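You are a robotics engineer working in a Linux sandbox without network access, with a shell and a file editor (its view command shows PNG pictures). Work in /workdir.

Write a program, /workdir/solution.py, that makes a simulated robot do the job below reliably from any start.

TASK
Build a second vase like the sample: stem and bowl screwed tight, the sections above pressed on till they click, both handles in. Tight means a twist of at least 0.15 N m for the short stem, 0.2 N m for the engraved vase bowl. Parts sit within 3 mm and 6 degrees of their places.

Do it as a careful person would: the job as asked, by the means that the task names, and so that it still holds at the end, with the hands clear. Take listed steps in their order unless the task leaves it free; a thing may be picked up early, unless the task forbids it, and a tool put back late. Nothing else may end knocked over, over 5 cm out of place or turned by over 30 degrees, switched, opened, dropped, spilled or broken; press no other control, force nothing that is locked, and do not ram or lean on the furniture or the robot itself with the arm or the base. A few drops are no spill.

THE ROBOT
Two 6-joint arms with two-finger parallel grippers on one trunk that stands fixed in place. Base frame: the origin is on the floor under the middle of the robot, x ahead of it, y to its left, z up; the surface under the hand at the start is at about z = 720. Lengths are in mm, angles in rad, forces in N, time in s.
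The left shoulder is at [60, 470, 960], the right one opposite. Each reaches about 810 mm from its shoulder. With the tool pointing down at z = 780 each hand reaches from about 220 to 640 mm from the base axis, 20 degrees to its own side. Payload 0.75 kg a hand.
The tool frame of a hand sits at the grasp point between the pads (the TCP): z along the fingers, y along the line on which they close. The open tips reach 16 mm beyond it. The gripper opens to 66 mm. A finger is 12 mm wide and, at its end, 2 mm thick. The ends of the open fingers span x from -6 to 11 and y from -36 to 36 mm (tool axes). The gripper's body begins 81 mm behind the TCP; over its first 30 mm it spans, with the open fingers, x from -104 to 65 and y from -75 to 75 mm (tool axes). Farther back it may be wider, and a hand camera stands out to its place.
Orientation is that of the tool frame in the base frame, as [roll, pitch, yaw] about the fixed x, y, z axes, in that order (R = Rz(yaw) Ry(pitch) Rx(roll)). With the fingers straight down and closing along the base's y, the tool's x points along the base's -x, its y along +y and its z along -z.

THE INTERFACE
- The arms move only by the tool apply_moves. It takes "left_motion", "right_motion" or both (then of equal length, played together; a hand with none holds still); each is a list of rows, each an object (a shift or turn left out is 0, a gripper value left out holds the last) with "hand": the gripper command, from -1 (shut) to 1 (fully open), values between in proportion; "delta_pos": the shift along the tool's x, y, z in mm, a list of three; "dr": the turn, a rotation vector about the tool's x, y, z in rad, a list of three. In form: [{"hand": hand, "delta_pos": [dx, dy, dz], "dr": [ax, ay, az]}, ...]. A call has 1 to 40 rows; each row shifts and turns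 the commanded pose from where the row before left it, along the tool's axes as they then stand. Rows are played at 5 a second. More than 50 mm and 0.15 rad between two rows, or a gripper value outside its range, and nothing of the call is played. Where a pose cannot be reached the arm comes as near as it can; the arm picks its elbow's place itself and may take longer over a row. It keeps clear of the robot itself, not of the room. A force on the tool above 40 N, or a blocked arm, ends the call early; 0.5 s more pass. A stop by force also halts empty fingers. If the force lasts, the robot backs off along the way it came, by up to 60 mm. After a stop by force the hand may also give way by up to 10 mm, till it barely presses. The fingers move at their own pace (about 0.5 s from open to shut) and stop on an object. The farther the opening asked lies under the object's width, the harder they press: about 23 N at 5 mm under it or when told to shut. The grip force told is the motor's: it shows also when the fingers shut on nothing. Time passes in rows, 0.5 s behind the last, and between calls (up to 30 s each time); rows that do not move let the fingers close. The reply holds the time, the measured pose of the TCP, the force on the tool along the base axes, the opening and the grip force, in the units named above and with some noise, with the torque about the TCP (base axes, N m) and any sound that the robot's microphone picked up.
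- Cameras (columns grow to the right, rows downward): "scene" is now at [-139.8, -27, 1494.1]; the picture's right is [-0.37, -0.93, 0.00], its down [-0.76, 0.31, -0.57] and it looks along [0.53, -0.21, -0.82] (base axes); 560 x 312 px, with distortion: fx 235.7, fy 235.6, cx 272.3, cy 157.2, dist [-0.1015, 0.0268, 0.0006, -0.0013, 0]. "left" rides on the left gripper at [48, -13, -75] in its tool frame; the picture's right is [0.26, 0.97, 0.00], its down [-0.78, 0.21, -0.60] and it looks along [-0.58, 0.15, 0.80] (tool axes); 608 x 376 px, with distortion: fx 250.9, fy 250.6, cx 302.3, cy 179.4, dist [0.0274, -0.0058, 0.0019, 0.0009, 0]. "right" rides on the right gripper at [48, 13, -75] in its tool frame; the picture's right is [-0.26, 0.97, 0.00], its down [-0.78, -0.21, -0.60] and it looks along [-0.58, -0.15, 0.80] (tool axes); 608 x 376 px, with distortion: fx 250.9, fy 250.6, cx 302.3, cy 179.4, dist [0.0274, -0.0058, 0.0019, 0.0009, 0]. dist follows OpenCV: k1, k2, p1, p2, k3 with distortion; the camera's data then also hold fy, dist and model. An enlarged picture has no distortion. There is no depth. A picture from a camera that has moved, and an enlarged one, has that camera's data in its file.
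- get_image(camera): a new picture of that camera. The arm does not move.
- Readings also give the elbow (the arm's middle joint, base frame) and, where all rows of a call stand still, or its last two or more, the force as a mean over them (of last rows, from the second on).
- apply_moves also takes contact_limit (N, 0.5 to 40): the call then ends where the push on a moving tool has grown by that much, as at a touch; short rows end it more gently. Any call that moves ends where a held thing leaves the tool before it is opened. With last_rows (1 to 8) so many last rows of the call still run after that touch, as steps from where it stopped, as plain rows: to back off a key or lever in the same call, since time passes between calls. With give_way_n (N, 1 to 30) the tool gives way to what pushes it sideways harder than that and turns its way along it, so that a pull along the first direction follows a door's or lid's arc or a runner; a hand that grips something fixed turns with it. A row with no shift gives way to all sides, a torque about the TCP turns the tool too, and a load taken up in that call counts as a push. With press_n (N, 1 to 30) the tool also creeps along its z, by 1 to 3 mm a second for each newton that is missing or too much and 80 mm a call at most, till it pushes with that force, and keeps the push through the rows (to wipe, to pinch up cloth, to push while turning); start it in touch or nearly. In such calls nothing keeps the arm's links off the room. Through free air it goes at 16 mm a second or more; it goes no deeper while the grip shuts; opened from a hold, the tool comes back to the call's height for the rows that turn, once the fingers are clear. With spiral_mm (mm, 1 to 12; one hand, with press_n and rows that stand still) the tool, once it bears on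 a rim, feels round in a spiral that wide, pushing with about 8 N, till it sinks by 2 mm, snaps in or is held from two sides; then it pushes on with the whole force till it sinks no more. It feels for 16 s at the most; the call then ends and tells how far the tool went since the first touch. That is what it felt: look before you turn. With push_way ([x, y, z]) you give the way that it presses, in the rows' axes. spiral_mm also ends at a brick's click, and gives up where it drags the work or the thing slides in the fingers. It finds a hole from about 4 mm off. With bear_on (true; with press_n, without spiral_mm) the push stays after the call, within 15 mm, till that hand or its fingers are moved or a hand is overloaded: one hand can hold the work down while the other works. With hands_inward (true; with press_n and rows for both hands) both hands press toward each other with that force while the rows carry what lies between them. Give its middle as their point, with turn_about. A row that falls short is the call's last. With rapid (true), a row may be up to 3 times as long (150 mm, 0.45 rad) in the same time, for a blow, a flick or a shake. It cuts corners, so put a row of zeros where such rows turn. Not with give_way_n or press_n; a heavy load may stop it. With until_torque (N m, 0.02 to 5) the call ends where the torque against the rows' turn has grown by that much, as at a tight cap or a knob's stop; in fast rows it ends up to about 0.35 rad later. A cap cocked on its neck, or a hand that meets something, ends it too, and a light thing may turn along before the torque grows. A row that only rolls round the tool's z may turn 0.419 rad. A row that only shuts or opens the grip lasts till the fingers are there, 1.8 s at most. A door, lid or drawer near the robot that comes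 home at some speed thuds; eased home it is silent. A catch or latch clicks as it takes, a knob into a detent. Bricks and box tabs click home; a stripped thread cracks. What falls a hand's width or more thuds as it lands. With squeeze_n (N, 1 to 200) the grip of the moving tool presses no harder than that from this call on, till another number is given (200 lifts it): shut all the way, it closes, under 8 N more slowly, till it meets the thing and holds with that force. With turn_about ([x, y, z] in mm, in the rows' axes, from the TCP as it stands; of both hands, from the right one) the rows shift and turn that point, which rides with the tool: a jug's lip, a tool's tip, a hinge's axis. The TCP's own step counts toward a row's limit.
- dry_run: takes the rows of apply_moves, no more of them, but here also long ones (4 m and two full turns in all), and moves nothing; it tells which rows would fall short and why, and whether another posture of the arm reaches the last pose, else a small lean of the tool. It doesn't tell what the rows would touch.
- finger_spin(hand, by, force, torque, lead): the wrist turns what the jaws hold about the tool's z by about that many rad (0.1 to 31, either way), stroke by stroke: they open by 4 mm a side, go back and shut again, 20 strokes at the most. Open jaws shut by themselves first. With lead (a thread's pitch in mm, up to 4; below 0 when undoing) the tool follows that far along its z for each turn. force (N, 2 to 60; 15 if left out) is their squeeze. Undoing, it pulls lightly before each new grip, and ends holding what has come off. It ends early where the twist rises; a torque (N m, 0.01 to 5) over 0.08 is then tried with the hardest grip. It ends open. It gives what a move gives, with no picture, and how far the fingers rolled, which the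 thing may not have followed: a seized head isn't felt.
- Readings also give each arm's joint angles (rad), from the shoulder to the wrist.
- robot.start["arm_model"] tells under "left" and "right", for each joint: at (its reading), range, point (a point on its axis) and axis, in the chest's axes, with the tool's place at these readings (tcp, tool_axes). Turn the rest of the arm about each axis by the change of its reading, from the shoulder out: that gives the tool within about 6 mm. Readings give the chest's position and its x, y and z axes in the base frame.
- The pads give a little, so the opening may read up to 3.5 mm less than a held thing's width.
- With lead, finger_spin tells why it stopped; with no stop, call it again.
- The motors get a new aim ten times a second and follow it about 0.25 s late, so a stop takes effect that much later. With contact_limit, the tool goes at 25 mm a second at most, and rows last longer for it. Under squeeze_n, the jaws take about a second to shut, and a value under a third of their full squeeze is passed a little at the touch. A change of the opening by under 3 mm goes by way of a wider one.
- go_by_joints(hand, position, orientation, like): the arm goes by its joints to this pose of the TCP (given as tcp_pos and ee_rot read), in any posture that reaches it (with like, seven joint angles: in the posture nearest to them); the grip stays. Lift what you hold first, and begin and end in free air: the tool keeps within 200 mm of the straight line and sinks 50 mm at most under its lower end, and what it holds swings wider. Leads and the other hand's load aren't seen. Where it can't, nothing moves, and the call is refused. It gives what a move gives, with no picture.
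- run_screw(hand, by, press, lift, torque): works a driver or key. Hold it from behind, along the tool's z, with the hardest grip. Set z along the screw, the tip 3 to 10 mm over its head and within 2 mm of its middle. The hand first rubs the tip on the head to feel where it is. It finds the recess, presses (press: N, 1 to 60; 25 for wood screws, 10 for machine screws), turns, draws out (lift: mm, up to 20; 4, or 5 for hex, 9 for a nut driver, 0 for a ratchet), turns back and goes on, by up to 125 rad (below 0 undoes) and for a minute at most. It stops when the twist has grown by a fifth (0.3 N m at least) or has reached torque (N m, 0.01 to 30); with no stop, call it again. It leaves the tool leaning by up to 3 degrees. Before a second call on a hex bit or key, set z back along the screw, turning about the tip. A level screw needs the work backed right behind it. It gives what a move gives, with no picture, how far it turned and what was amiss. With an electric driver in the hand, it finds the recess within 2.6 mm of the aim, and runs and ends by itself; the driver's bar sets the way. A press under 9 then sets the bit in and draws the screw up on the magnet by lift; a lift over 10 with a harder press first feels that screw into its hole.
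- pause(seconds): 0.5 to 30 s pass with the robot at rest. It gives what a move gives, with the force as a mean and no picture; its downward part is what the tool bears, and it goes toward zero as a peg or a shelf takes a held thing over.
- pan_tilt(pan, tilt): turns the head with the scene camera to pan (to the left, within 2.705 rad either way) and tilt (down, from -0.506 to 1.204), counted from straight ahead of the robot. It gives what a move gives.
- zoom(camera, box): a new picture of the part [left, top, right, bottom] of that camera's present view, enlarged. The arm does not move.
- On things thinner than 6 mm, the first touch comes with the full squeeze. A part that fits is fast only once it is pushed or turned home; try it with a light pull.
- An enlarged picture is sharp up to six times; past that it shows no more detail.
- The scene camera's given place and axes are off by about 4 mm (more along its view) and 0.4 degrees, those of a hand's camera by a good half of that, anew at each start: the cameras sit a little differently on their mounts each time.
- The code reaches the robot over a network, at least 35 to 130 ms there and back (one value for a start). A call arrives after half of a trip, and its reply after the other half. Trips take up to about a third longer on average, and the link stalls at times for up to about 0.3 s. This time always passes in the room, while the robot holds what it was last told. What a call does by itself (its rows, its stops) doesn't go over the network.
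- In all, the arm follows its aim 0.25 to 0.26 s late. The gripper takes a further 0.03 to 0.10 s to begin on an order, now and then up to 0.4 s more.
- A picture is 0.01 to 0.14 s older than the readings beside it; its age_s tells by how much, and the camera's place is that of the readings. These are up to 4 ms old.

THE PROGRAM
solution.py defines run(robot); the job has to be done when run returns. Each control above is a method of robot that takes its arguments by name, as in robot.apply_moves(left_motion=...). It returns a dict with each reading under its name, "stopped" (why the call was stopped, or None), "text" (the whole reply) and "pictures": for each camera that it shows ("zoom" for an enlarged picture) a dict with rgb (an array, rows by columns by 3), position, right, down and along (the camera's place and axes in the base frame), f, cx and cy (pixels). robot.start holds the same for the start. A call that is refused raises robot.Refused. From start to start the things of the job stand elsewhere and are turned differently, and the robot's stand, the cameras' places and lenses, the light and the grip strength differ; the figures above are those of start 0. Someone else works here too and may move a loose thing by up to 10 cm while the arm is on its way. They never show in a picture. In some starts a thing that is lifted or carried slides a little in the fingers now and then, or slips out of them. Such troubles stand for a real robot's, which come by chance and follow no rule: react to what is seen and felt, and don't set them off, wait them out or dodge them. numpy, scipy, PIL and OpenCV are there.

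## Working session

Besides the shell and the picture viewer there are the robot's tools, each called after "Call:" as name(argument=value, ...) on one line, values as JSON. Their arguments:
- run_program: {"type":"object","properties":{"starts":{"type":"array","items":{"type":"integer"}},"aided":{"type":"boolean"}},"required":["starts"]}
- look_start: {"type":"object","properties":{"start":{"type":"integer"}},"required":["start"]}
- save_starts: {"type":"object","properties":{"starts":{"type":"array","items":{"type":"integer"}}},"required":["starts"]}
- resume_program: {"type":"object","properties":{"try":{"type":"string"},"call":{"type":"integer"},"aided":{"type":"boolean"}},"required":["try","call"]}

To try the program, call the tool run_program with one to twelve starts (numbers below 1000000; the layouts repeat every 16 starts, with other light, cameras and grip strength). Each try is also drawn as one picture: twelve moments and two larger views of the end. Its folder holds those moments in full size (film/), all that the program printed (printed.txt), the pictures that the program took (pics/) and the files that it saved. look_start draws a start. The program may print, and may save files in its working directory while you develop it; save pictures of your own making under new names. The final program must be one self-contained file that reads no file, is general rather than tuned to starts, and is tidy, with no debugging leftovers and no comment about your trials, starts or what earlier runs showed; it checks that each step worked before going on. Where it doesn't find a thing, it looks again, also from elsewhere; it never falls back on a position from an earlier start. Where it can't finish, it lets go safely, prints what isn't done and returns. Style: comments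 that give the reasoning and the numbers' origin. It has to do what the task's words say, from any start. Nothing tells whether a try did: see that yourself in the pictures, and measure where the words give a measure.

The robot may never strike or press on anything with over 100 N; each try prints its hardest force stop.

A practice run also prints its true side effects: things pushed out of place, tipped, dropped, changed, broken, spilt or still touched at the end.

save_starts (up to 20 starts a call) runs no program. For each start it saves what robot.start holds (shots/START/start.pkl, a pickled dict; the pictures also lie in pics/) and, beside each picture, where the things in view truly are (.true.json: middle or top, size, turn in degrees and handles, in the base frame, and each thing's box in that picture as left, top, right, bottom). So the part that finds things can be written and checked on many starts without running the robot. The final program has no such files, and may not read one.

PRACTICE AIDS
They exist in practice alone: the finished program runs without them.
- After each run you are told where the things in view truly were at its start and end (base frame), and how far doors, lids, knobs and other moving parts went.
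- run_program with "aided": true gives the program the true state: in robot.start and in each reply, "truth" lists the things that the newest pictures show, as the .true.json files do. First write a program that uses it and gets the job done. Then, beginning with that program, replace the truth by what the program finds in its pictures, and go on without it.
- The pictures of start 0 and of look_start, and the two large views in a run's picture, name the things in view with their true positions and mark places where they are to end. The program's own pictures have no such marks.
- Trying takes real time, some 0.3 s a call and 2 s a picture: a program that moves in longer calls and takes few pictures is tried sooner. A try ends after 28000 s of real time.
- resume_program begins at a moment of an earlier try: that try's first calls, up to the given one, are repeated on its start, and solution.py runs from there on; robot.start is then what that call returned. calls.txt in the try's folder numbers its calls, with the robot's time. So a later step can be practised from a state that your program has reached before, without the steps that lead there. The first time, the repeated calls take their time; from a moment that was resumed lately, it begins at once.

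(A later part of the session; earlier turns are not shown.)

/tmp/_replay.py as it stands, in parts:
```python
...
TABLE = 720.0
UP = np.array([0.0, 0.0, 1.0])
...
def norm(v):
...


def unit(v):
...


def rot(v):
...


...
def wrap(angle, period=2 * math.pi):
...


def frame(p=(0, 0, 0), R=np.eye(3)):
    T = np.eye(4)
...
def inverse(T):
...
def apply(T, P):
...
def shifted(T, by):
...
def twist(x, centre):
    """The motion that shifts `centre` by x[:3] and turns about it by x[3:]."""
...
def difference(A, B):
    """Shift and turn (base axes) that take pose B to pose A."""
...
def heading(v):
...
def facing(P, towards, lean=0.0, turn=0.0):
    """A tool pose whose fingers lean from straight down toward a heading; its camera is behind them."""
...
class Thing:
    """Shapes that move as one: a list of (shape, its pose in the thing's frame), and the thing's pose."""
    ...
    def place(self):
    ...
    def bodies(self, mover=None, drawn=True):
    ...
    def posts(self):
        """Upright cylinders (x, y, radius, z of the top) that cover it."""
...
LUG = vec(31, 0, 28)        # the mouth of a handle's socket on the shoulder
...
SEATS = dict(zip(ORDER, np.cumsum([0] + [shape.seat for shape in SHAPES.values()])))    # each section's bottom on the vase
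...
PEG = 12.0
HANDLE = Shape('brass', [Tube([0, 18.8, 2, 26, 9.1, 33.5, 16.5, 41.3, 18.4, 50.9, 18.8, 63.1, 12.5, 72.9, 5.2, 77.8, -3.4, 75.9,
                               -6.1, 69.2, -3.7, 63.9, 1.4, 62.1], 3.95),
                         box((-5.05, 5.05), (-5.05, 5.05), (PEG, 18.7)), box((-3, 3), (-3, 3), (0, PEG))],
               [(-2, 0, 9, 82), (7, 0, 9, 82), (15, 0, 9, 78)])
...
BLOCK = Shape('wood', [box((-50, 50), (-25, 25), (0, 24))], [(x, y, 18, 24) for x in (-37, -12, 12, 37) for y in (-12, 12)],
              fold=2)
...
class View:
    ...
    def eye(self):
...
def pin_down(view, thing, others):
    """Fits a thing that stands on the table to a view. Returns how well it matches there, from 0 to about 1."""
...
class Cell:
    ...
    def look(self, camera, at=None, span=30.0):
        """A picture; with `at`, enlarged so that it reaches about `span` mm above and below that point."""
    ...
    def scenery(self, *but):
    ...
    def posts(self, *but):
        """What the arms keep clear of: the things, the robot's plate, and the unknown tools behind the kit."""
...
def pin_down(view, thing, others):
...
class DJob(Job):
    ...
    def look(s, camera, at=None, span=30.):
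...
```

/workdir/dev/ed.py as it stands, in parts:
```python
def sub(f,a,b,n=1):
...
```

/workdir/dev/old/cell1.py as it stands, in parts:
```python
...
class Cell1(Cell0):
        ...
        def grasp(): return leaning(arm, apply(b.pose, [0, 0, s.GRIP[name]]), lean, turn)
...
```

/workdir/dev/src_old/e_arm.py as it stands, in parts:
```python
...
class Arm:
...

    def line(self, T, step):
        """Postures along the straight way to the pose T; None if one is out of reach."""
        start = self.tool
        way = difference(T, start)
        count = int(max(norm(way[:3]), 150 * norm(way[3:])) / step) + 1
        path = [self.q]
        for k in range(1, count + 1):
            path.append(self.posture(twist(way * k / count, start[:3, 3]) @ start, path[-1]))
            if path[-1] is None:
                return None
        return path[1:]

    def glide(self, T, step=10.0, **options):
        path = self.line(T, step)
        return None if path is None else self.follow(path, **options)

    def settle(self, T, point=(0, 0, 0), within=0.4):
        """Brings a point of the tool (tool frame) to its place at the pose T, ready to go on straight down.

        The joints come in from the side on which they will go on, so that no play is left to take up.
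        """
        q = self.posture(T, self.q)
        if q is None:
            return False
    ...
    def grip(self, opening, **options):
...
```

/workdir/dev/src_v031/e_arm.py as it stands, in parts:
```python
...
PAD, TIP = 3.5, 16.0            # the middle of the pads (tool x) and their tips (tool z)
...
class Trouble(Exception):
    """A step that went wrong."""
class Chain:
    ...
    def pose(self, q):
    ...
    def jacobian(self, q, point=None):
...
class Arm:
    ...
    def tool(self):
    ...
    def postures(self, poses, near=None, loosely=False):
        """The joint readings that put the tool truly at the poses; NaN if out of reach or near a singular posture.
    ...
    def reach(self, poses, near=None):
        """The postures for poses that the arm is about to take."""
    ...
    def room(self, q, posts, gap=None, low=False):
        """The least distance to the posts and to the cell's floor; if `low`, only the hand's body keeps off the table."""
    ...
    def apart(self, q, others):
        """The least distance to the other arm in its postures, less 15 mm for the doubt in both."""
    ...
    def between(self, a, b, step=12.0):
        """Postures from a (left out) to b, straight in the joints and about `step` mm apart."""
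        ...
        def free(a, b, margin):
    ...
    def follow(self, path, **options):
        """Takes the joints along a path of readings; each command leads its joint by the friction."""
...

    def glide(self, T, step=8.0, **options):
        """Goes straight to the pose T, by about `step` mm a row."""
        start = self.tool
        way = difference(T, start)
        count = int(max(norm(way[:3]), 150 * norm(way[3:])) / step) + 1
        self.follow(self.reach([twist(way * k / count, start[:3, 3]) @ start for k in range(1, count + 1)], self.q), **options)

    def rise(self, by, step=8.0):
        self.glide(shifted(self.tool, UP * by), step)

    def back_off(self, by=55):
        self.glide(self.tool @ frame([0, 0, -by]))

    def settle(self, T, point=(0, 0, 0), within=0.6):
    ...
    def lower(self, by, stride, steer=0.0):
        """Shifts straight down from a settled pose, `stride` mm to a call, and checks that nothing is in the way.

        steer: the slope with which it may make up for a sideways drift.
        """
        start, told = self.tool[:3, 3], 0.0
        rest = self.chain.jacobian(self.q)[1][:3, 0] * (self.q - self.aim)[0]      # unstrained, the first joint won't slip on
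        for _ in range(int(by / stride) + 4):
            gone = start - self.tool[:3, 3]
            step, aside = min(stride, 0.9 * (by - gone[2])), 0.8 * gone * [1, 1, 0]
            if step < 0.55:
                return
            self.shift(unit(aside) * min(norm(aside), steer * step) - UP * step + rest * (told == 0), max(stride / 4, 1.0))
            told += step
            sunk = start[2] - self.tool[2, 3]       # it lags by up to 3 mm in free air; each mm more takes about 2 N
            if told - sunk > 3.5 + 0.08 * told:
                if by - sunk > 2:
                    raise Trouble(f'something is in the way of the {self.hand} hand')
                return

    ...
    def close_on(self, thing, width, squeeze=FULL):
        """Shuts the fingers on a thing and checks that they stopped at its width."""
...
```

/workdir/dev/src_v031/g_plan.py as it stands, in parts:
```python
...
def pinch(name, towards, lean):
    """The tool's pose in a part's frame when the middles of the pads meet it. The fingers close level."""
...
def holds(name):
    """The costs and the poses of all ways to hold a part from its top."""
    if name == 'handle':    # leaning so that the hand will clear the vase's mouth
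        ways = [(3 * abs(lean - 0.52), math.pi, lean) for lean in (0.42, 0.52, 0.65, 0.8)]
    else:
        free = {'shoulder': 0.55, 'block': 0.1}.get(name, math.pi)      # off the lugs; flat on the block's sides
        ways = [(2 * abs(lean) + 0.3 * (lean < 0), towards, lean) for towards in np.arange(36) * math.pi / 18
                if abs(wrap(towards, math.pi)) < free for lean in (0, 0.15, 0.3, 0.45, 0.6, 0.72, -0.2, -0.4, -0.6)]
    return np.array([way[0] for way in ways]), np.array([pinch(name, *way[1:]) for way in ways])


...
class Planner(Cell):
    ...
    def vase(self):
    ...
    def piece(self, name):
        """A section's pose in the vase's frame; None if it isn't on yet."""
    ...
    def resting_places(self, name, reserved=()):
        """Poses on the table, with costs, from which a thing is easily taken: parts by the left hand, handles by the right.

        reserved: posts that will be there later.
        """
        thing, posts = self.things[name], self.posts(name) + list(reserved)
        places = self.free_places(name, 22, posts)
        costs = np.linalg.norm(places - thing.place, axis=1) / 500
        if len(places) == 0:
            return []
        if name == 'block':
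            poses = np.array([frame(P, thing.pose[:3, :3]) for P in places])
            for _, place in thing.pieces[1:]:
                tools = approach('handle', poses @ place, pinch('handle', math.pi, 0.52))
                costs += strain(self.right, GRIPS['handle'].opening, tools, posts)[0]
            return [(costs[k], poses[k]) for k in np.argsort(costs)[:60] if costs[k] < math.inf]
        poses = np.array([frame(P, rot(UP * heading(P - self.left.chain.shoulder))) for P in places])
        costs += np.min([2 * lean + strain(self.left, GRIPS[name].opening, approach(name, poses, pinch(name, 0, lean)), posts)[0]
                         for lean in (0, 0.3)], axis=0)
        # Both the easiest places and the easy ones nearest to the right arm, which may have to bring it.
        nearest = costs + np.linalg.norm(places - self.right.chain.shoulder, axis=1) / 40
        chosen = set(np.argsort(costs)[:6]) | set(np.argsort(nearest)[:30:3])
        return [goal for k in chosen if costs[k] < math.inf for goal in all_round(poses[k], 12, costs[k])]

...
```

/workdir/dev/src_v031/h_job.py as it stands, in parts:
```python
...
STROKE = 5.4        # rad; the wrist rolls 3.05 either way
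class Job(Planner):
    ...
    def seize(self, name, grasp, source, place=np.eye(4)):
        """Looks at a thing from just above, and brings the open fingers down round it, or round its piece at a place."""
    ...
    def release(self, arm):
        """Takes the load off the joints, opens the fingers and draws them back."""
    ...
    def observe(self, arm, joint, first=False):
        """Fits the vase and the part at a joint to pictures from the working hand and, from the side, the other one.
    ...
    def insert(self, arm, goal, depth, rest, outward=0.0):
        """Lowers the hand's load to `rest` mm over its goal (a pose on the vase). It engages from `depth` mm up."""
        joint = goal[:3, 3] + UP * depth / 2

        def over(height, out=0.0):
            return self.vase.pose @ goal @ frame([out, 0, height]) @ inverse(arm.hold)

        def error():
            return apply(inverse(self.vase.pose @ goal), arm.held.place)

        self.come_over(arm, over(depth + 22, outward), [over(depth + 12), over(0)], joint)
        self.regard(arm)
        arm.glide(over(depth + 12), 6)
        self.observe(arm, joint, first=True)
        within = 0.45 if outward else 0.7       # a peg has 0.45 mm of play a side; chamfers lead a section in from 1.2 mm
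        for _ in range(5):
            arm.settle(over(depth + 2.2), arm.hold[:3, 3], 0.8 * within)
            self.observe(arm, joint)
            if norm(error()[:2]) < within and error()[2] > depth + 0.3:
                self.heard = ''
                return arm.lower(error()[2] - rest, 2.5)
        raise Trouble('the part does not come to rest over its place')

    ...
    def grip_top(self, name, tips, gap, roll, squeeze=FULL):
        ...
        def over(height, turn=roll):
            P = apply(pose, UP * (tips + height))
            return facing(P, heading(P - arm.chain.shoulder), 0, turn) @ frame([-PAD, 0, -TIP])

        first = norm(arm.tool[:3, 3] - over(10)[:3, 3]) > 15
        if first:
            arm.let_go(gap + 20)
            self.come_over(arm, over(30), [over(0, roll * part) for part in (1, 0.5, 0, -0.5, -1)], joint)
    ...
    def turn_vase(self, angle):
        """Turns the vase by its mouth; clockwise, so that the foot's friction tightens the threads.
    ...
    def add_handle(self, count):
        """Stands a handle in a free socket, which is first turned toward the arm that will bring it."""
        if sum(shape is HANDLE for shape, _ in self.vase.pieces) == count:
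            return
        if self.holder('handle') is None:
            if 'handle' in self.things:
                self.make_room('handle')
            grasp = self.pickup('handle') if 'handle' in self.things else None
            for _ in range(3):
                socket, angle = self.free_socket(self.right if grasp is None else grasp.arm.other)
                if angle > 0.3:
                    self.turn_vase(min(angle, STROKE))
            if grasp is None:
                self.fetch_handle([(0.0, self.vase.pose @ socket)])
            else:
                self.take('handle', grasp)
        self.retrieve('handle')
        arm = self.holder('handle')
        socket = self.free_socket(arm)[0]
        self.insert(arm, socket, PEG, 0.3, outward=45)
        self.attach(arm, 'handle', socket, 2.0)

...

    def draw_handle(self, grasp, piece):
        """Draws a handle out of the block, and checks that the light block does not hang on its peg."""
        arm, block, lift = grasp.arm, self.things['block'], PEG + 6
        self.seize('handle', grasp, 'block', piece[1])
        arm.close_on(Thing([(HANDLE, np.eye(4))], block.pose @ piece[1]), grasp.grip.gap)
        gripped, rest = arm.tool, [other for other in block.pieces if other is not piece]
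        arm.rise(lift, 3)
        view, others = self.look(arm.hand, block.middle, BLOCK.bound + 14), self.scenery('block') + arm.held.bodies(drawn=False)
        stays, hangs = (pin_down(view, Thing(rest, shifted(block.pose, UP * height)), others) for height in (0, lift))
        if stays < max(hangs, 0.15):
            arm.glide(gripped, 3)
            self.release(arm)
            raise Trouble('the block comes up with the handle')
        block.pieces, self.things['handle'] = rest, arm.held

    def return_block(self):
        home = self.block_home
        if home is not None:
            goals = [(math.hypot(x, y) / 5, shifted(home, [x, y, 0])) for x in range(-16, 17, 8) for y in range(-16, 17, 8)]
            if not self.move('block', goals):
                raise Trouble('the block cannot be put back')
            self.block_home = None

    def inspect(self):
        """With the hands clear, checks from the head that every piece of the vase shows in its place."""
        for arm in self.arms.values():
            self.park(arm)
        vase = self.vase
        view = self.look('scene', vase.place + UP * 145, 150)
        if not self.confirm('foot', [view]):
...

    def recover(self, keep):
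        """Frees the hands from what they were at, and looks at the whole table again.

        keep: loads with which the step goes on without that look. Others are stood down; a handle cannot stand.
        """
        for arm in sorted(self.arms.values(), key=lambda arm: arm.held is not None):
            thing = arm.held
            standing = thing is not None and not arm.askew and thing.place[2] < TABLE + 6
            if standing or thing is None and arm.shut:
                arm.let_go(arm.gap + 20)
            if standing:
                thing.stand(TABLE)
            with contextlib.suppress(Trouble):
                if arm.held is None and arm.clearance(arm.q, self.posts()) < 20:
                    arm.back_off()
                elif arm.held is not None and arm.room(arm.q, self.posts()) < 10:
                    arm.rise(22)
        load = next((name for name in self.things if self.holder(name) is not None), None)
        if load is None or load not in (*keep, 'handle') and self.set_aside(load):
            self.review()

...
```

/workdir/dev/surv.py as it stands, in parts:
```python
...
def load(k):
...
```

```bash
cd /workdir; cat > dev/t34.py <<'E'
# per draw: how the hand moved while it rose, in the block's axes
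import pickle,sys,glob,re,numpy as np
from scipy.spatial.transform import Rotation as Ro
np.set_printoptions(precision=1,suppress=True,linewidth=200,floatmode='fixed',sign=' ')
for f in sorted(sum([glob.glob('/workdir/runs/%s_start*/replay.stream'%r) for r in sys.argv[1:]],[])):
    L=open(f.replace('replay.stream','log.txt')).read().splitlines()
    closes=[int(l.split()[0]) for l in L if 'close gap' in l and 'of 7.3' in l and 'None' not in l]
    if not closes: continue
    R={}
    with open(f,'rb') as g:
        while g.peek(1):
            n,name,r=pickle.load(g)
            if not isinstance(r,str) and any(-2<=n-c<=2 for c in closes): r.pop('pictures',None); R[n]=r
    for c in closes:
        try: a,b,z=R[c],R[c+1],R[c-1]
        except KeyError: continue
        if 'right_tcp_pos' not in b: continue
        blk=lambda r:[t for t in r['truth'] if t['name']=='handle block']
        if not blk(a) or not blk(b): continue
        B0,B1,Bz=blk(a)[0],blk(b)[0],blk(z)[0]; Rb=Ro.from_euler('z',B0['yaw'],degrees=True).as_matrix()
        d=Rb.T@(np.array(b['right_tcp_pos'])-a['right_tcp_pos'])
        rv=Rb.T@(Ro.from_euler('xyz',b['right_ee_rot'])*Ro.from_euler('xyz',a['right_ee_rot']).inv()).as_rotvec(degrees=True)
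        side=(Rb.T@(np.array(a['right_tcp_pos'])-B0['centre']))[0]
        hs=lambda r:[t['tilt'] for t in r['truth'] if t['name']=='scroll handle' and t['centre'][2]<830]
        print(f.split('/')[3][:12].ljust(12),c,'side %+3.0f'%side,'elbow %.2f'%a['right_joint angles'][3],'d',d,'rot',rv,'block',Rb.T@(np.array(B1['centre'])-B0['centre']),'t',B0['tilt'],B1['tilt'],hs(z),hs(a),hs(b),'HANG' if B1['centre'][2]>734 else '')
E
python3 dev/t34.py 029 031
```

```text
029_start10  631 side +23 elbow 2.03 d [-1.9 -0.7 15.1] rot [-0.3  0.5  0.4] block [-3.2 -1.6  0.0] t 0 0 [1, 1] [1, 1] [1, 1] 
029_start10  715 side -33 elbow 2.20 d [ 0.1 -0.3 18.4] rot [-0.4 -0.1  0.3] block [ 0.0  0.0  0.0] t 0 0 [1] [2] [1] 
029_start13  694 side +28 elbow 2.40 d [  2.7   0.0  22.4] rot [ 0.3 -0.9 -0.1] block [ 3.1  0.5  0.0] t 0 0 [1, 1] [2, 1] [2, 1] 
029_start13  778 side -27 elbow 2.53 d [  3.1   1.8  22.8] rot [ 0.7 -1.2 -0.1] block [ 4.1  0.4  0.0] t 0 0 [1] [2] [3] 
029_start2   590 side -22 elbow 1.90 d [-1.0  0.3 18.3] rot [-0.1  0.2  0.3] block [-0.5  0.9  0.0] t 0 0 [1, 1] [1, 1] [1, 1] 
029_start2   645 side +34 elbow 1.79 d [  0.6   0.9  15.9] rot [-0.1  0.0  0.2] block [ 1.3  1.8  0.0] t 0 0 [1] [2] [1] 
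029_start3   544 side +30 elbow 1.90 d [-0.3 -0.7 14.2] rot [-0.5  0.1  0.3] block [-0.5 -1.3  0.0] t 0 0 [1, 1] [2, 1] [2, 1] 
029_start3   617 side -20 elbow 1.87 d [  0.3   0.6  20.3] rot [ 0.4 -0.2  0.1] block [ 1.0  2.6  0.0] t 0 0 [1] [2] [2] 
029_start7   583 side -19 elbow 1.99 d [-2.1 -1.9 13.2] rot [-0.6  0.4  0.3] block [-1.6 -2.3 12.0] t 0 2 [1, 1] [1, 2] [3, 1] HANG
029_start8   611 side +28 elbow 1.74 d [  1.3   1.1  18.8] rot [ 0.1 -0.2  0.2] block [ 1.0 -0.0  0.0] t 0 0 [1, 1] [1, 1] [1, 1] 
029_start8   674 side -28 elbow 1.92 d [  0.2   0.1  19.0] rot [-0.1 -0.0  0.1] block [ 0.0  0.0  0.0] t 0 0 [1] [1] [1] 
029_start9   630 side +29 elbow 1.72 d [-0.7 -0.8 17.1] rot [-0.3  0.2  0.0] block [-0.2 -1.0  0.0] t 0 0 [1, 1] [1, 1] [1, 1] 
029_start9   700 side -26 elbow 1.96 d [-0.2  0.0 19.9] rot [ 0.0 -0.6  0.1] block [ 2.2  0.5  0.0] t 0 0 [1] [1] [2] 
031_start0   747 side -28 elbow 1.93 d [  1.5   0.6  21.1] rot [ 0.3 -0.6  0.2] block [ 2.1 -0.7  0.0] t 0 0 [1, 1] [1, 1] [1, 2] 
031_start0   836 side +30 elbow 1.26 d [ 0.1 -0.7 18.0] rot [-0.2 -0.2  0.1] block [ 0.1 -1.0  0.0] t 0 0 [1] [1] [2] 
031_start1   703 side -30 elbow 2.19 d [-0.5 -0.2 18.5] rot [ 0.0 -0.3  0.2] block [  0.0   0.0  18.0] t 0 1 [1, 1] [1, 2] [2, 2] HANG
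031_start1   726 side +28 elbow 1.98 d [-0.3  0.8 18.4] rot [ 0.4 -0.1  0.2] block [ 0.0  0.0  0.0] t 0 0 [1, 1] [1, 1] [2, 1] 
031_start1   785 side -29 elbow 2.19 d [  0.9   0.7  20.8] rot [ 0.1 -0.3  0.2] block [  0.9   1.1  20.0] t 0 1 [1] [2] [2] HANG
031_start1   809 side -28 elbow 2.18 d [-0.1  0.4 18.6] rot [ 0.1 -0.3  0.4] block [  0.0   0.0  17.0] t 0 1 [1] [1] [2] HANG
031_start1   830 side -27 elbow 2.18 d [-0.5  0.7 18.9] rot [ 0.1  0.2  0.3] block [-0.0  1.0 17.0] t 0 2 [1] [1] [1] HANG
031_start1   851 side -29 elbow 2.19 d [  0.5   0.4  19.1] rot [ 0.1 -0.3  0.3] block [  0.0   0.0  18.0] t 0 1 [1] [2] [2] HANG
031_start1   873 side -28 elbow 2.19 d [  0.8   0.6  18.7] rot [ 0.1 -0.4  0.1] block [  2.0   0.1  17.0] t 0 1 [1] [1] [2] HANG
031_start1   895 side -28 elbow 2.19 d [-0.0  0.9 18.4] rot [ 0.3 -0.0  0.2] block [-0.0  1.0 16.0] t 0 2 [1] [1] [2] HANG
031_start1   917 side -29 elbow 2.23 d [  1.0   0.9  21.0] rot [ 0.3 -0.6  0.2] block [ 1.0  1.0  0.0] t 0 0 [1] [1] [129] 
031_start11  594 side -30 elbow 1.83 d [ 0.0 -0.2 18.9] rot [ 0.0 -0.3  0.2] block [ 0.2 -1.0  0.0] t 0 0 [1, 1] [1, 1] [1, 1] 
031_start11  864 side +26 elbow 1.40 d [ 1.7 -0.2 19.6] rot [-0.0 -0.4  0.0] block [ 2.9  0.6  0.0] t 0 0 [0] [0] [0] 
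031_start14  612 side -31 elbow 2.07 d [-1.4 -1.2 18.0] rot [-0.3  0.1  0.3] block [-1.1 -0.9  0.0] t 0 0 [1, 1] [1, 1] [1, 1] 
031_start14  702 side +28 elbow 1.82 d [-0.6  0.2 18.6] rot [-0.0 -0.1  0.4] block [ 0.0  0.0  0.0] t 0 0 [1] [2] [2] 
031_start15  645 side +27 elbow 2.23 d [  0.8   0.2  19.2] rot [ 0.0 -0.5 -0.1] block [ 2.0  0.9  0.0] t 0 0 [1, 1] [1, 1] [1, 1] 
031_start2   607 side -23 elbow 1.91 d [-0.3 -1.0 15.8] rot [-0.3 -0.2  0.2] block [-0.4 -1.3  0.0] t 0 0 [1, 1] [1, 1] [1, 1] 
031_start2   757 side +32 elbow 1.78 d [ 0.6 -0.4 16.7] rot [-0.1 -0.2  0.2] block [ 0.0  0.0  0.0] t 0 0 [1] [2] [2] 
031_start6   594 side +28 elbow 2.23 d [ 2.2 -0.1 20.2] rot [-0.2 -0.6 -0.0] block [ 1.9 -0.5  0.0] t 0 0 [1, 1] [1, 1] [1, 1] 
031_start6   683 side -29 elbow 2.41 d [  2.7   0.4  19.2] rot [-0.1 -0.6  0.2] block [ 2.9 -0.7 19.0] t 0 0 [1] [2] [2] HANG
031_start6   705 side -28 elbow 2.42 d [  2.2   0.1  18.2] rot [-0.2 -0.5  0.1] block [ 2.9 -0.7 17.0] t 0 1 [1] [2] [2] HANG
031_start6   726 side -28 elbow 2.41 d [  1.0   0.9  20.3] rot [ 0.2 -0.3  0.3] block [  1.2   0.7  19.0] t 0 1 [1] [2] [2] HANG
031_start6   748 side -28 elbow 2.39 d [  1.1   0.4  19.9] rot [ 0.4 -0.6  0.3] block [ 3.4  1.2  0.0] t 0 0 [1] [2] [2] 
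031_start7   599 side -18 elbow 1.99 d [-1.2 -1.3 13.4] rot [-0.6  0.4  0.3] block [-0.6 -2.2  0.0] t 0 0 [1, 1] [1, 1] [1, 1] 
031_start7   659 side +35 elbow 1.79 d [-0.1 -0.1 15.5] rot [-0.2  0.0  0.2] block [ 1.0  0.2  0.0] t 0 0 [1] [2] [2] 
031_start8   699 side +27 elbow 1.75 d [ 1.0 -0.8 16.8] rot [-0.4 -0.1  0.1] block [ 1.0 -1.0  0.0] t 0 0 [1, 1] [1, 1] [1, 1] 
031_start8   737 side -62 elbow 1.99 d [ 0.0 -0.1  0.0] rot [ 0.0  0.0  0.0] block [ 0.0  0.0  0.0] t 0 0 [91, 1] [91, 1] [91, 1] 
031_start8   795 side +81 elbow 1.41 d [-0.4  0.1 -0.3] rot [ 0.0 -0.0 -0.1] block [ 0.0  0.0  0.0] t 0 0 [1] [1] [1] 
031_start8   948 side -29 elbow 1.97 d [-0.9 -0.5 18.1] rot [ 0.1  0.1  0.4] block [-0.1  1.0  0.0] t 0 0 [1] [2] [2] 
```

```bash
cd /workdir/dev; cat ed.py; python3 - <<'E'
from ed import *
# ---- arm: partial retreats, half rest
sub('src/e_arm.py','''    def glide(self, T, step=8.0, **options):
        """Goes straight to the pose T, by about `step` mm a row."""
        start = self.tool
        way = difference(T, start)
        count = int(max(norm(way[:3]), 150 * norm(way[3:])) / step) + 1
        self.follow(self.reach([twist(way * k / count, start[:3, 3]) @ start for k in range(1, count + 1)], self.q), **options)

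    def rise(self, by, step=8.0):
        self.glide(shifted(self.tool, UP * by), step)

    def back_off(self, by=55):
        self.glide(self.tool @ frame([0, 0, -by]))
''','''    def line(self, T, step):
        """Poses that lead straight to the pose T, about `step` mm apart."""
        start = self.tool
        way = difference(T, start)
        count = int(max(norm(way[:3]), 150 * norm(way[3:])) / step) + 1
        return [twist(way * k / count, start[:3, 3]) @ start for k in range(1, count + 1)]

    def glide(self, T, step=8.0):
        self.follow(self.reach(self.line(T, step), self.q))

    def retreat(self, by, step=8.0):
        """Shifts the tool away from something, as far as the arm reaches."""
        path = self.postures(self.line(shifted(self.tool, by), step), self.q, loosely=True)
        path = list(itertools.takewhile(lambda q: np.isfinite(q[0]), path))
        if path:
            self.follow(path)

    def rise(self, by, step=8.0):
        self.retreat(UP * by, step)

    def back_off(self, by=55):
        self.retreat(-by * self.tool[:3, 2])
''')
sub('src/e_arm.py','''        rest = self.chain.jacobian(self.q)[1][:3, 0] * (self.q - self.aim)[0]      # unstrained, the first joint won't slip on
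''','''        rest = 0.4 * self.chain.jacobian(self.q)[1][:3, 0] * (self.q - self.aim)[0]     # eased, the first joint won't slip on
''')
# ---- handle leans
sub('src/g_plan.py','''        ways = [(3 * abs(lean - 0.52), math.pi, lean) for lean in (0.42, 0.52, 0.65, 0.8)]
''','''        ways = [(cost, math.pi, lean) for cost, lean in ((1.2, 0.45), (0.3, 0.55), (0, 0.65), (0.5, 0.8))]
''')
sub('src/g_plan.py',"pinch('handle', math.pi, 0.52)","pinch('handle', math.pi, 0.6)")
# ---- insertion
sub('src/h_job.py','''        def over(height, out=0.0):
            return self.vase.pose @ goal @ frame([out, 0, height]) @ inverse(arm.hold)
''','''        def over(height, out=0.0):      # a handle leans outward as far as its socket lets it, away from the mouth
            return self.vase.pose @ goal @ frame([out, 0, height], rot([0, 0.03 * bool(outward), 0])) @ inverse(arm.hold)
''')
sub('src/h_job.py','''        arm.glide(over(depth + 12), 6)
        self.observe(arm, joint, first=True)
''','''        arm.glide(over(depth + 12, 0.4 * outward), 6)
        self.observe(arm, joint, first=True)
''')
sub('src/h_job.py','''        """Lowers the hand's load to `rest` mm over its goal (a pose on the vase). It engages from `depth` mm up."""
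''','''        """Lowers the hand's load to `rest` mm over its goal (a pose on the vase). It engages from `depth` mm up.

        outward: from how far beside the vase the load comes.
        """
''')
# ---- mouth valleys
sub('src/h_job.py','''            P = apply(pose, UP * (tips + height))
            return facing(P, heading(P - arm.chain.shoulder), 0, turn) @ frame([-PAD, 0, -TIP])
''','''            P = apply(pose, UP * (tips + height))
            towards = heading(P - arm.chain.shoulder)
            if name == 'mouth':     # the pads go between the petals; on their crests they slide off
                turn += wrap(towards - turn - heading(pose[:3, 0]) - math.pi / 8, math.pi / 4)
            return facing(P, towards, 0, turn) @ frame([-PAD, 0, -TIP])
''')
sub('src/h_job.py',"self.turn_vase(min(angle, STROKE))","self.turn_vase(min(angle, STROKE - 1))")
# ---- draw
between('src/h_job.py','    def draw_handle(','    def return_block(','''    def draw_handle(self, grasp, piece):
        """Draws a handle out of the block, and checks that the light block does not hang on its peg.

        A peg that leans toward the block's near end locks in its hole under the block's weight. One that leans
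        toward the block's middle frees itself as the near end lifts, so the hand leans it that way.
        """
        arm, block, side = grasp.arm, self.things['block'], np.sign(piece[1][0, 3])

        def leaning(angle):
            return piece[1] @ frame(R=rot([side * angle, 0, 0]))

        self.seize('handle', grasp, 'block', leaning(0.04))
        arm.close_on(Thing([(HANDLE, np.eye(4))], block.pose @ leaning(0.04)), grasp.grip.gap)
        gripped, pieces = arm.tool, block.pieces
        block.pieces, self.things['handle'] = [other for other in pieces if other is not piece], arm.held
        for angle in (0.09, 0.13, 0.04):
            arm.rise(PEG + 9, 3)
            view, others = self.look(arm.hand, block.middle, BLOCK.bound + 14), self.scenery('block') + arm.held.bodies(drawn=False)
            stays, hangs = (pin_down(view, Thing(block.pieces, shifted(block.pose, UP * height)), others) for height in (0, PEG + 9))
            if stays > max(hangs, 0.15):
                return
            # Set down again with more lean, the block stands on its far edge, 78 mm from the peg.
            arm.glide(shifted(block.pose @ leaning(angle) @ inverse(arm.hold), UP * 78 * max(angle - 0.07, 0)), 3)
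        self.release(arm)
        block.pieces = pieces
        del self.things['handle']
        raise Trouble('the block comes up with the handle')

''')
sub('src/h_job.py','''        gripped, pieces = arm.tool, block.pieces
''','''        pieces = block.pieces
''')
# ---- recover
sub('src/h_job.py','''                elif arm.held is not None and arm.room(arm.q, self.posts()) < 10:
                    arm.rise(22)
''','''                elif arm.held is not None and arm.room(arm.q, self.posts()) < 10:
                    self.withdraw(arm)
''')
sub('src/h_job.py','''    def recover(self, keep):
''','''    def withdraw(self, arm):
        """Lifts a load off what it is at. A handle at the vase would meet the mouth, so it goes outward once its peg is free."""
        out = (arm.held.place - self.vase.place) * [1, 1, 0] if 'foot' in self.things else None
        if arm.held.shape is HANDLE and out is not None and norm(out) < 65:
            arm.rise(max(TABLE + SEATS['shoulder'] + LUG[2] + 8 - arm.held.place[2], 1))
            arm.retreat((75 - norm(out)) * unit(out))
        else:
            arm.rise(22)

    def recover(self, keep):
''')
E
sed -n '/def draw_handle/,/def return_block/p' ../src/h_job.py; grep -n "glide(" ../src/*.py | head -30
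```

```text
def sub(f,a,b,n=1):
    f='/workdir/'+f; s=open(f).read(); assert s.count(a)>=1,(f,a); assert n!=1 or s.count(a)==1,(f,a,s.count(a)); open(f,'w').write(s.replace(a,b))
def between(f,a,b,new):
    "replaces from the start of a up to (not including) b"
    f='/workdir/'+f; s=open(f).read(); assert s.count(a)==1,(f,a,s.count(a)); i=s.index(a); j=len(s) if b is None else s.index(b,i+1); open(f,'w').write(s[:i]+new+s[j:])
    def draw_handle(self, grasp, piece):
        """Draws a handle out of the block, and checks that the light block does not hang on its peg.

        A peg that leans toward the block's near end locks in its hole under the block's weight. One that leans
        toward the block's middle frees itself as the near end lifts, so the hand leans it that way.
        """
        arm, block, side = grasp.arm, self.things['block'], np.sign(piece[1][0, 3])

        def leaning(angle):
            return piece[1] @ frame(R=rot([side * angle, 0, 0]))

        self.seize('handle', grasp, 'block', leaning(0.04))
        arm.close_on(Thing([(HANDLE, np.eye(4))], block.pose @ leaning(0.04)), grasp.grip.gap)
        pieces = block.pieces
        block.pieces, self.things['handle'] = [other for other in pieces if other is not piece], arm.held
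        for angle in (0.09, 0.13, 0.04):
            arm.rise(PEG + 9, 3)
            view, others = self.look(arm.hand, block.middle, BLOCK.bound + 14), self.scenery('block') + arm.held.bodies(drawn=False)
            stays, hangs = (pin_down(view, Thing(block.pieces, shifted(block.pose, UP * height)), others) for height in (0, PEG + 9))
            if stays > max(hangs, 0.15):
                return
            # Set down again with more lean, the block stands on its far edge, 78 mm from the peg.
            arm.glide(shifted(block.pose @ leaning(angle) @ inverse(arm.hold), UP * 78 * max(angle - 0.07, 0)), 3)
        self.release(arm)
        block.pieces = pieces
        del self.things['handle']
        raise Trouble('the block comes up with the handle')

    def return_block(self):
../src/e_arm.py:399:    def glide(self, T, step=8.0):
../src/h_job.py:74:        arm.glide(shifted(goal @ inverse(arm.hold), UP * 3), 6)
../src/h_job.py:126:                    taker.glide(error @ thing.pose @ tool @ frame([0, 0, -back]), 4)
../src/h_job.py:227:        arm.glide(over(depth + 12, 0.4 * outward), 6)
../src/h_job.py:293:            arm.glide(over(16))
../src/h_job.py:433:            arm.glide(shifted(block.pose @ leaning(angle) @ inverse(arm.hold), UP * 78 * max(angle - 0.07, 0)), 3)
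```

```bash
cd /workdir; awk '$1>=718 && $1<=822' runs/031_start8/log.txt | cut -c1-170; OV=/tmp/ov1 python3 dev/replay.py 031_start8 13 14 own | tail -3; ls /tmp/ov1 | tr '\n' ' '
```

```text
 718 1410    seek found [('handle', [341.0, -55.0, 725.0], 'tilt 91')] missing []
 718 1410   take handle left lean 1.35 cost 5.4
 722 1438    confirm handle True match 0.73 moved [1.2 1.1 0.8] err 
 729 1450       settle 7 calls [ 0.28 -0.73  0.49] [-0.3 -0.4 -0.2] elbow 1.07
 736 1458       lower 39.6 [ 0.09 -0.92  2.27] F [-4.5  6.5  8.8]
 737 1460       close gap 6.8 of 7.3 hold [56.97  8.82 23.81]
 738 1461   hand_over handle from left
 739 1461       regard 0.98 [ 0.93  6.71 -1.28] [-2.7  0.6  3.8]
 739 1461    meeting cost 3.2 [394.17 -47.09 968.43] [ 0.98  0.14 -0.13]
 739 1461       skim 85 load height 22 max 194 end 194
 742 1475       regard 0.99 [ 0.76 -0.94 -3.25] [-1.   4.5 -1.6]
 744 1483       track 0.56 [ -3.03 -11.94  10.52] [ 1.2 -3.1 -1.7]
 748 1488       track 0.59 [-0.07 -2.76  2.36] [ 1.1  0.9 -1.9]
 750 1492       close gap 0.5 of 7.3 hold None
 750 1492  TROUBLE the fingers stopped at 0 mm instead of 7 close_on < close_on < hand_over < hand_over < retrieve < add_handle
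 750 1492  RECOVER
 752 1496   hand_over handle from left
 753 1496       regard 1.00 [-0.09  0.09  0.42] [ 0.1 -0.9  0.3]
 753 1496    meeting cost 3.1 [ 296.84  -23.78 1097.62] [-0.26 -0.79 -0.56]
 754 1505       skim 153 load height 190 max 323 end 319
 758 1524       regard 0.97 [ 0.38 -0.22 -0.81] [ 0.3  1.4 -0.5]
 760 1532       track 0.53 [-10.81  -5.99  10.68] [-3.6  1.1 -2.9]
 762 1535       track 0.62 [ 1.6   0.71 -1.69] [ 0.4 -0.2 -2.3]
 764 1539       close gap 0.0 of 7.3 hold None
 764 1539  TROUBLE the fingers stopped at 0 mm instead of 7 close_on < close_on < hand_over < hand_over < retrieve < add_handle
 764 1539  RECOVER
 766 1543   hand_over handle from left
 767 1543       regard 0.96 [0.08 0.21 0.51] [0.9 0.  0.1]
 767 1543    meeting cost 2.4 [ 312.29 -107.25  985.6 ] [-0.04 -0.67 -0.74]
 769 1554       skim 57 load height 322 max 322 end 211
 771 1561       regard 0.90 [-0.1   0.08 -0.36] [1.7 1.1 0.4]
 773 1566       track 0.63 [ -5.92 -13.29  14.81] [-3.8 -0.6 -2.3]
 775 1568       track 0.61 [-0.84  1.64 -1.21] [-0.9  0.  -0.6]
 779 1575       close gap 0.4 of 7.3 hold None
 779 1575  TROUBLE the fingers stopped at 0 mm instead of 7 close_on < close_on < hand_over < hand_over < retrieve < add_handle
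 779 1575  RECOVER
 781 1580   hand_over handle from left
 782 1580       regard 0.94 [-0.27  0.41  1.51] [ 0.5 -3.   0.9]
 782 1580    meeting cost 2.9 [ 437.75  -22.87 1064.54] [ 0.67 -0.35 -0.65]
 783 1586       skim 37 load height 207 max 299 end 299
 785 1593       regard 0.99 [ 0.35 -0.65 -1.75] [-2.8  1.5 -1.1]
 787 1600       track 0.72 [ -4.9  -11.57   5.4 ] [-0.9 -0.9 -4.2]
 791 1605       track 0.74 [-0.2  1.  -0.5] [-0.6  0.1 -0.2]
 795 1612       close gap 6.8 of 7.3 hold [38.15 -1.61 79.72]
 800 1626       regard 0.98 [-10.47  -1.87  11.78] [ 1.1 -8.2 -2.6]
 800 1626       skim 65 load height 309 max 309 end 181
 803 1645    watch left True moved far 239 slope 0.29
 804 1645       regard 0.92 [ 0.93  0.16 -1.24] [-0.2  2.2 -0.7]
 807 1648     observe first vase 824:0.95 top 0:0.00 fing 0.37 part 231:0.87 slid [-0.1 -0.2  0.2] vase [ 0.3 -0.2  1.2] cam [-2.2 -4.2 -0.1] rel [ 0.09 -1.63] z 163.3 ti
 820 1675       settle 13 calls [-0.93 -0.82 -3.62] [-0.3  0.2  0.1] elbow 1.05
 822 1675     observe  vase 817:0.94 top 0:0.00 fing 0.34 part 235:0.89 slid [ 0.4  0.  -0. ] vase [-0.  0.  0.] cam [-2.7 -4.5  0.1] rel [0.76 0.44] z 161.6 tilt 0.2
866 add_handle (1,) Trouble: the part does not come to rest over its place
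stopped
 919 1825 END real 40 cpu 41
0691_pin_down.jpg 0701_pin_down.jpg 0713_pin_down.jpg 0714_pin_down.jpg 0716_pin_down.jpg 0718_pin_down.jpg 0722_pin_down.jpg 0739_track.jpg 0742_track.jpg 0744_track.jpg 0748_track.jpg 0753_track.jpg 0758_track.jpg 0760_track.jpg 0762_track.jpg 0767_track.jpg 0771_track.jpg 0773_track.jpg 0775_track.jpg 0782_track.jpg 0785_track.jpg 0787_track.jpg 0791_track.jpg 0800_track.jpg 0804_track.jpg 0806_observe.jpg 0807_observe.jpg 0821_observe.jpg 0822_observe.jpg 0826_observe.jpg 0827_observe.jpg 0835_observe.jpg 0836_observe.jpg 0853_observe.jpg 0854_observe.jpg 0865_observe.jpg 0866_observe.jpg 0870_track.jpg 0872_observe.jpg 0873_observe.jpg 0890_observe.jpg 0891_observe.jpg 0907_observe.jpg 0908_observe.jpg 0915_observe.jpg 0916_observe.jpg log.txt 
```

```bash
cd /workdir; python3 dev/mont.py /tmp/ov1/0744_track.jpg /tmp/ov1/0748_track.jpg /tmp/ov1/0760_track.jpg /tmp/ov1/0762_track.jpg /tmp/ov1/0773_track.jpg /tmp/ov1/0775_track.jpg /tmp/ov1/0787_track.jpg /tmp/ov1/0791_track.jpg -c 2
```

```text
(no output)
```

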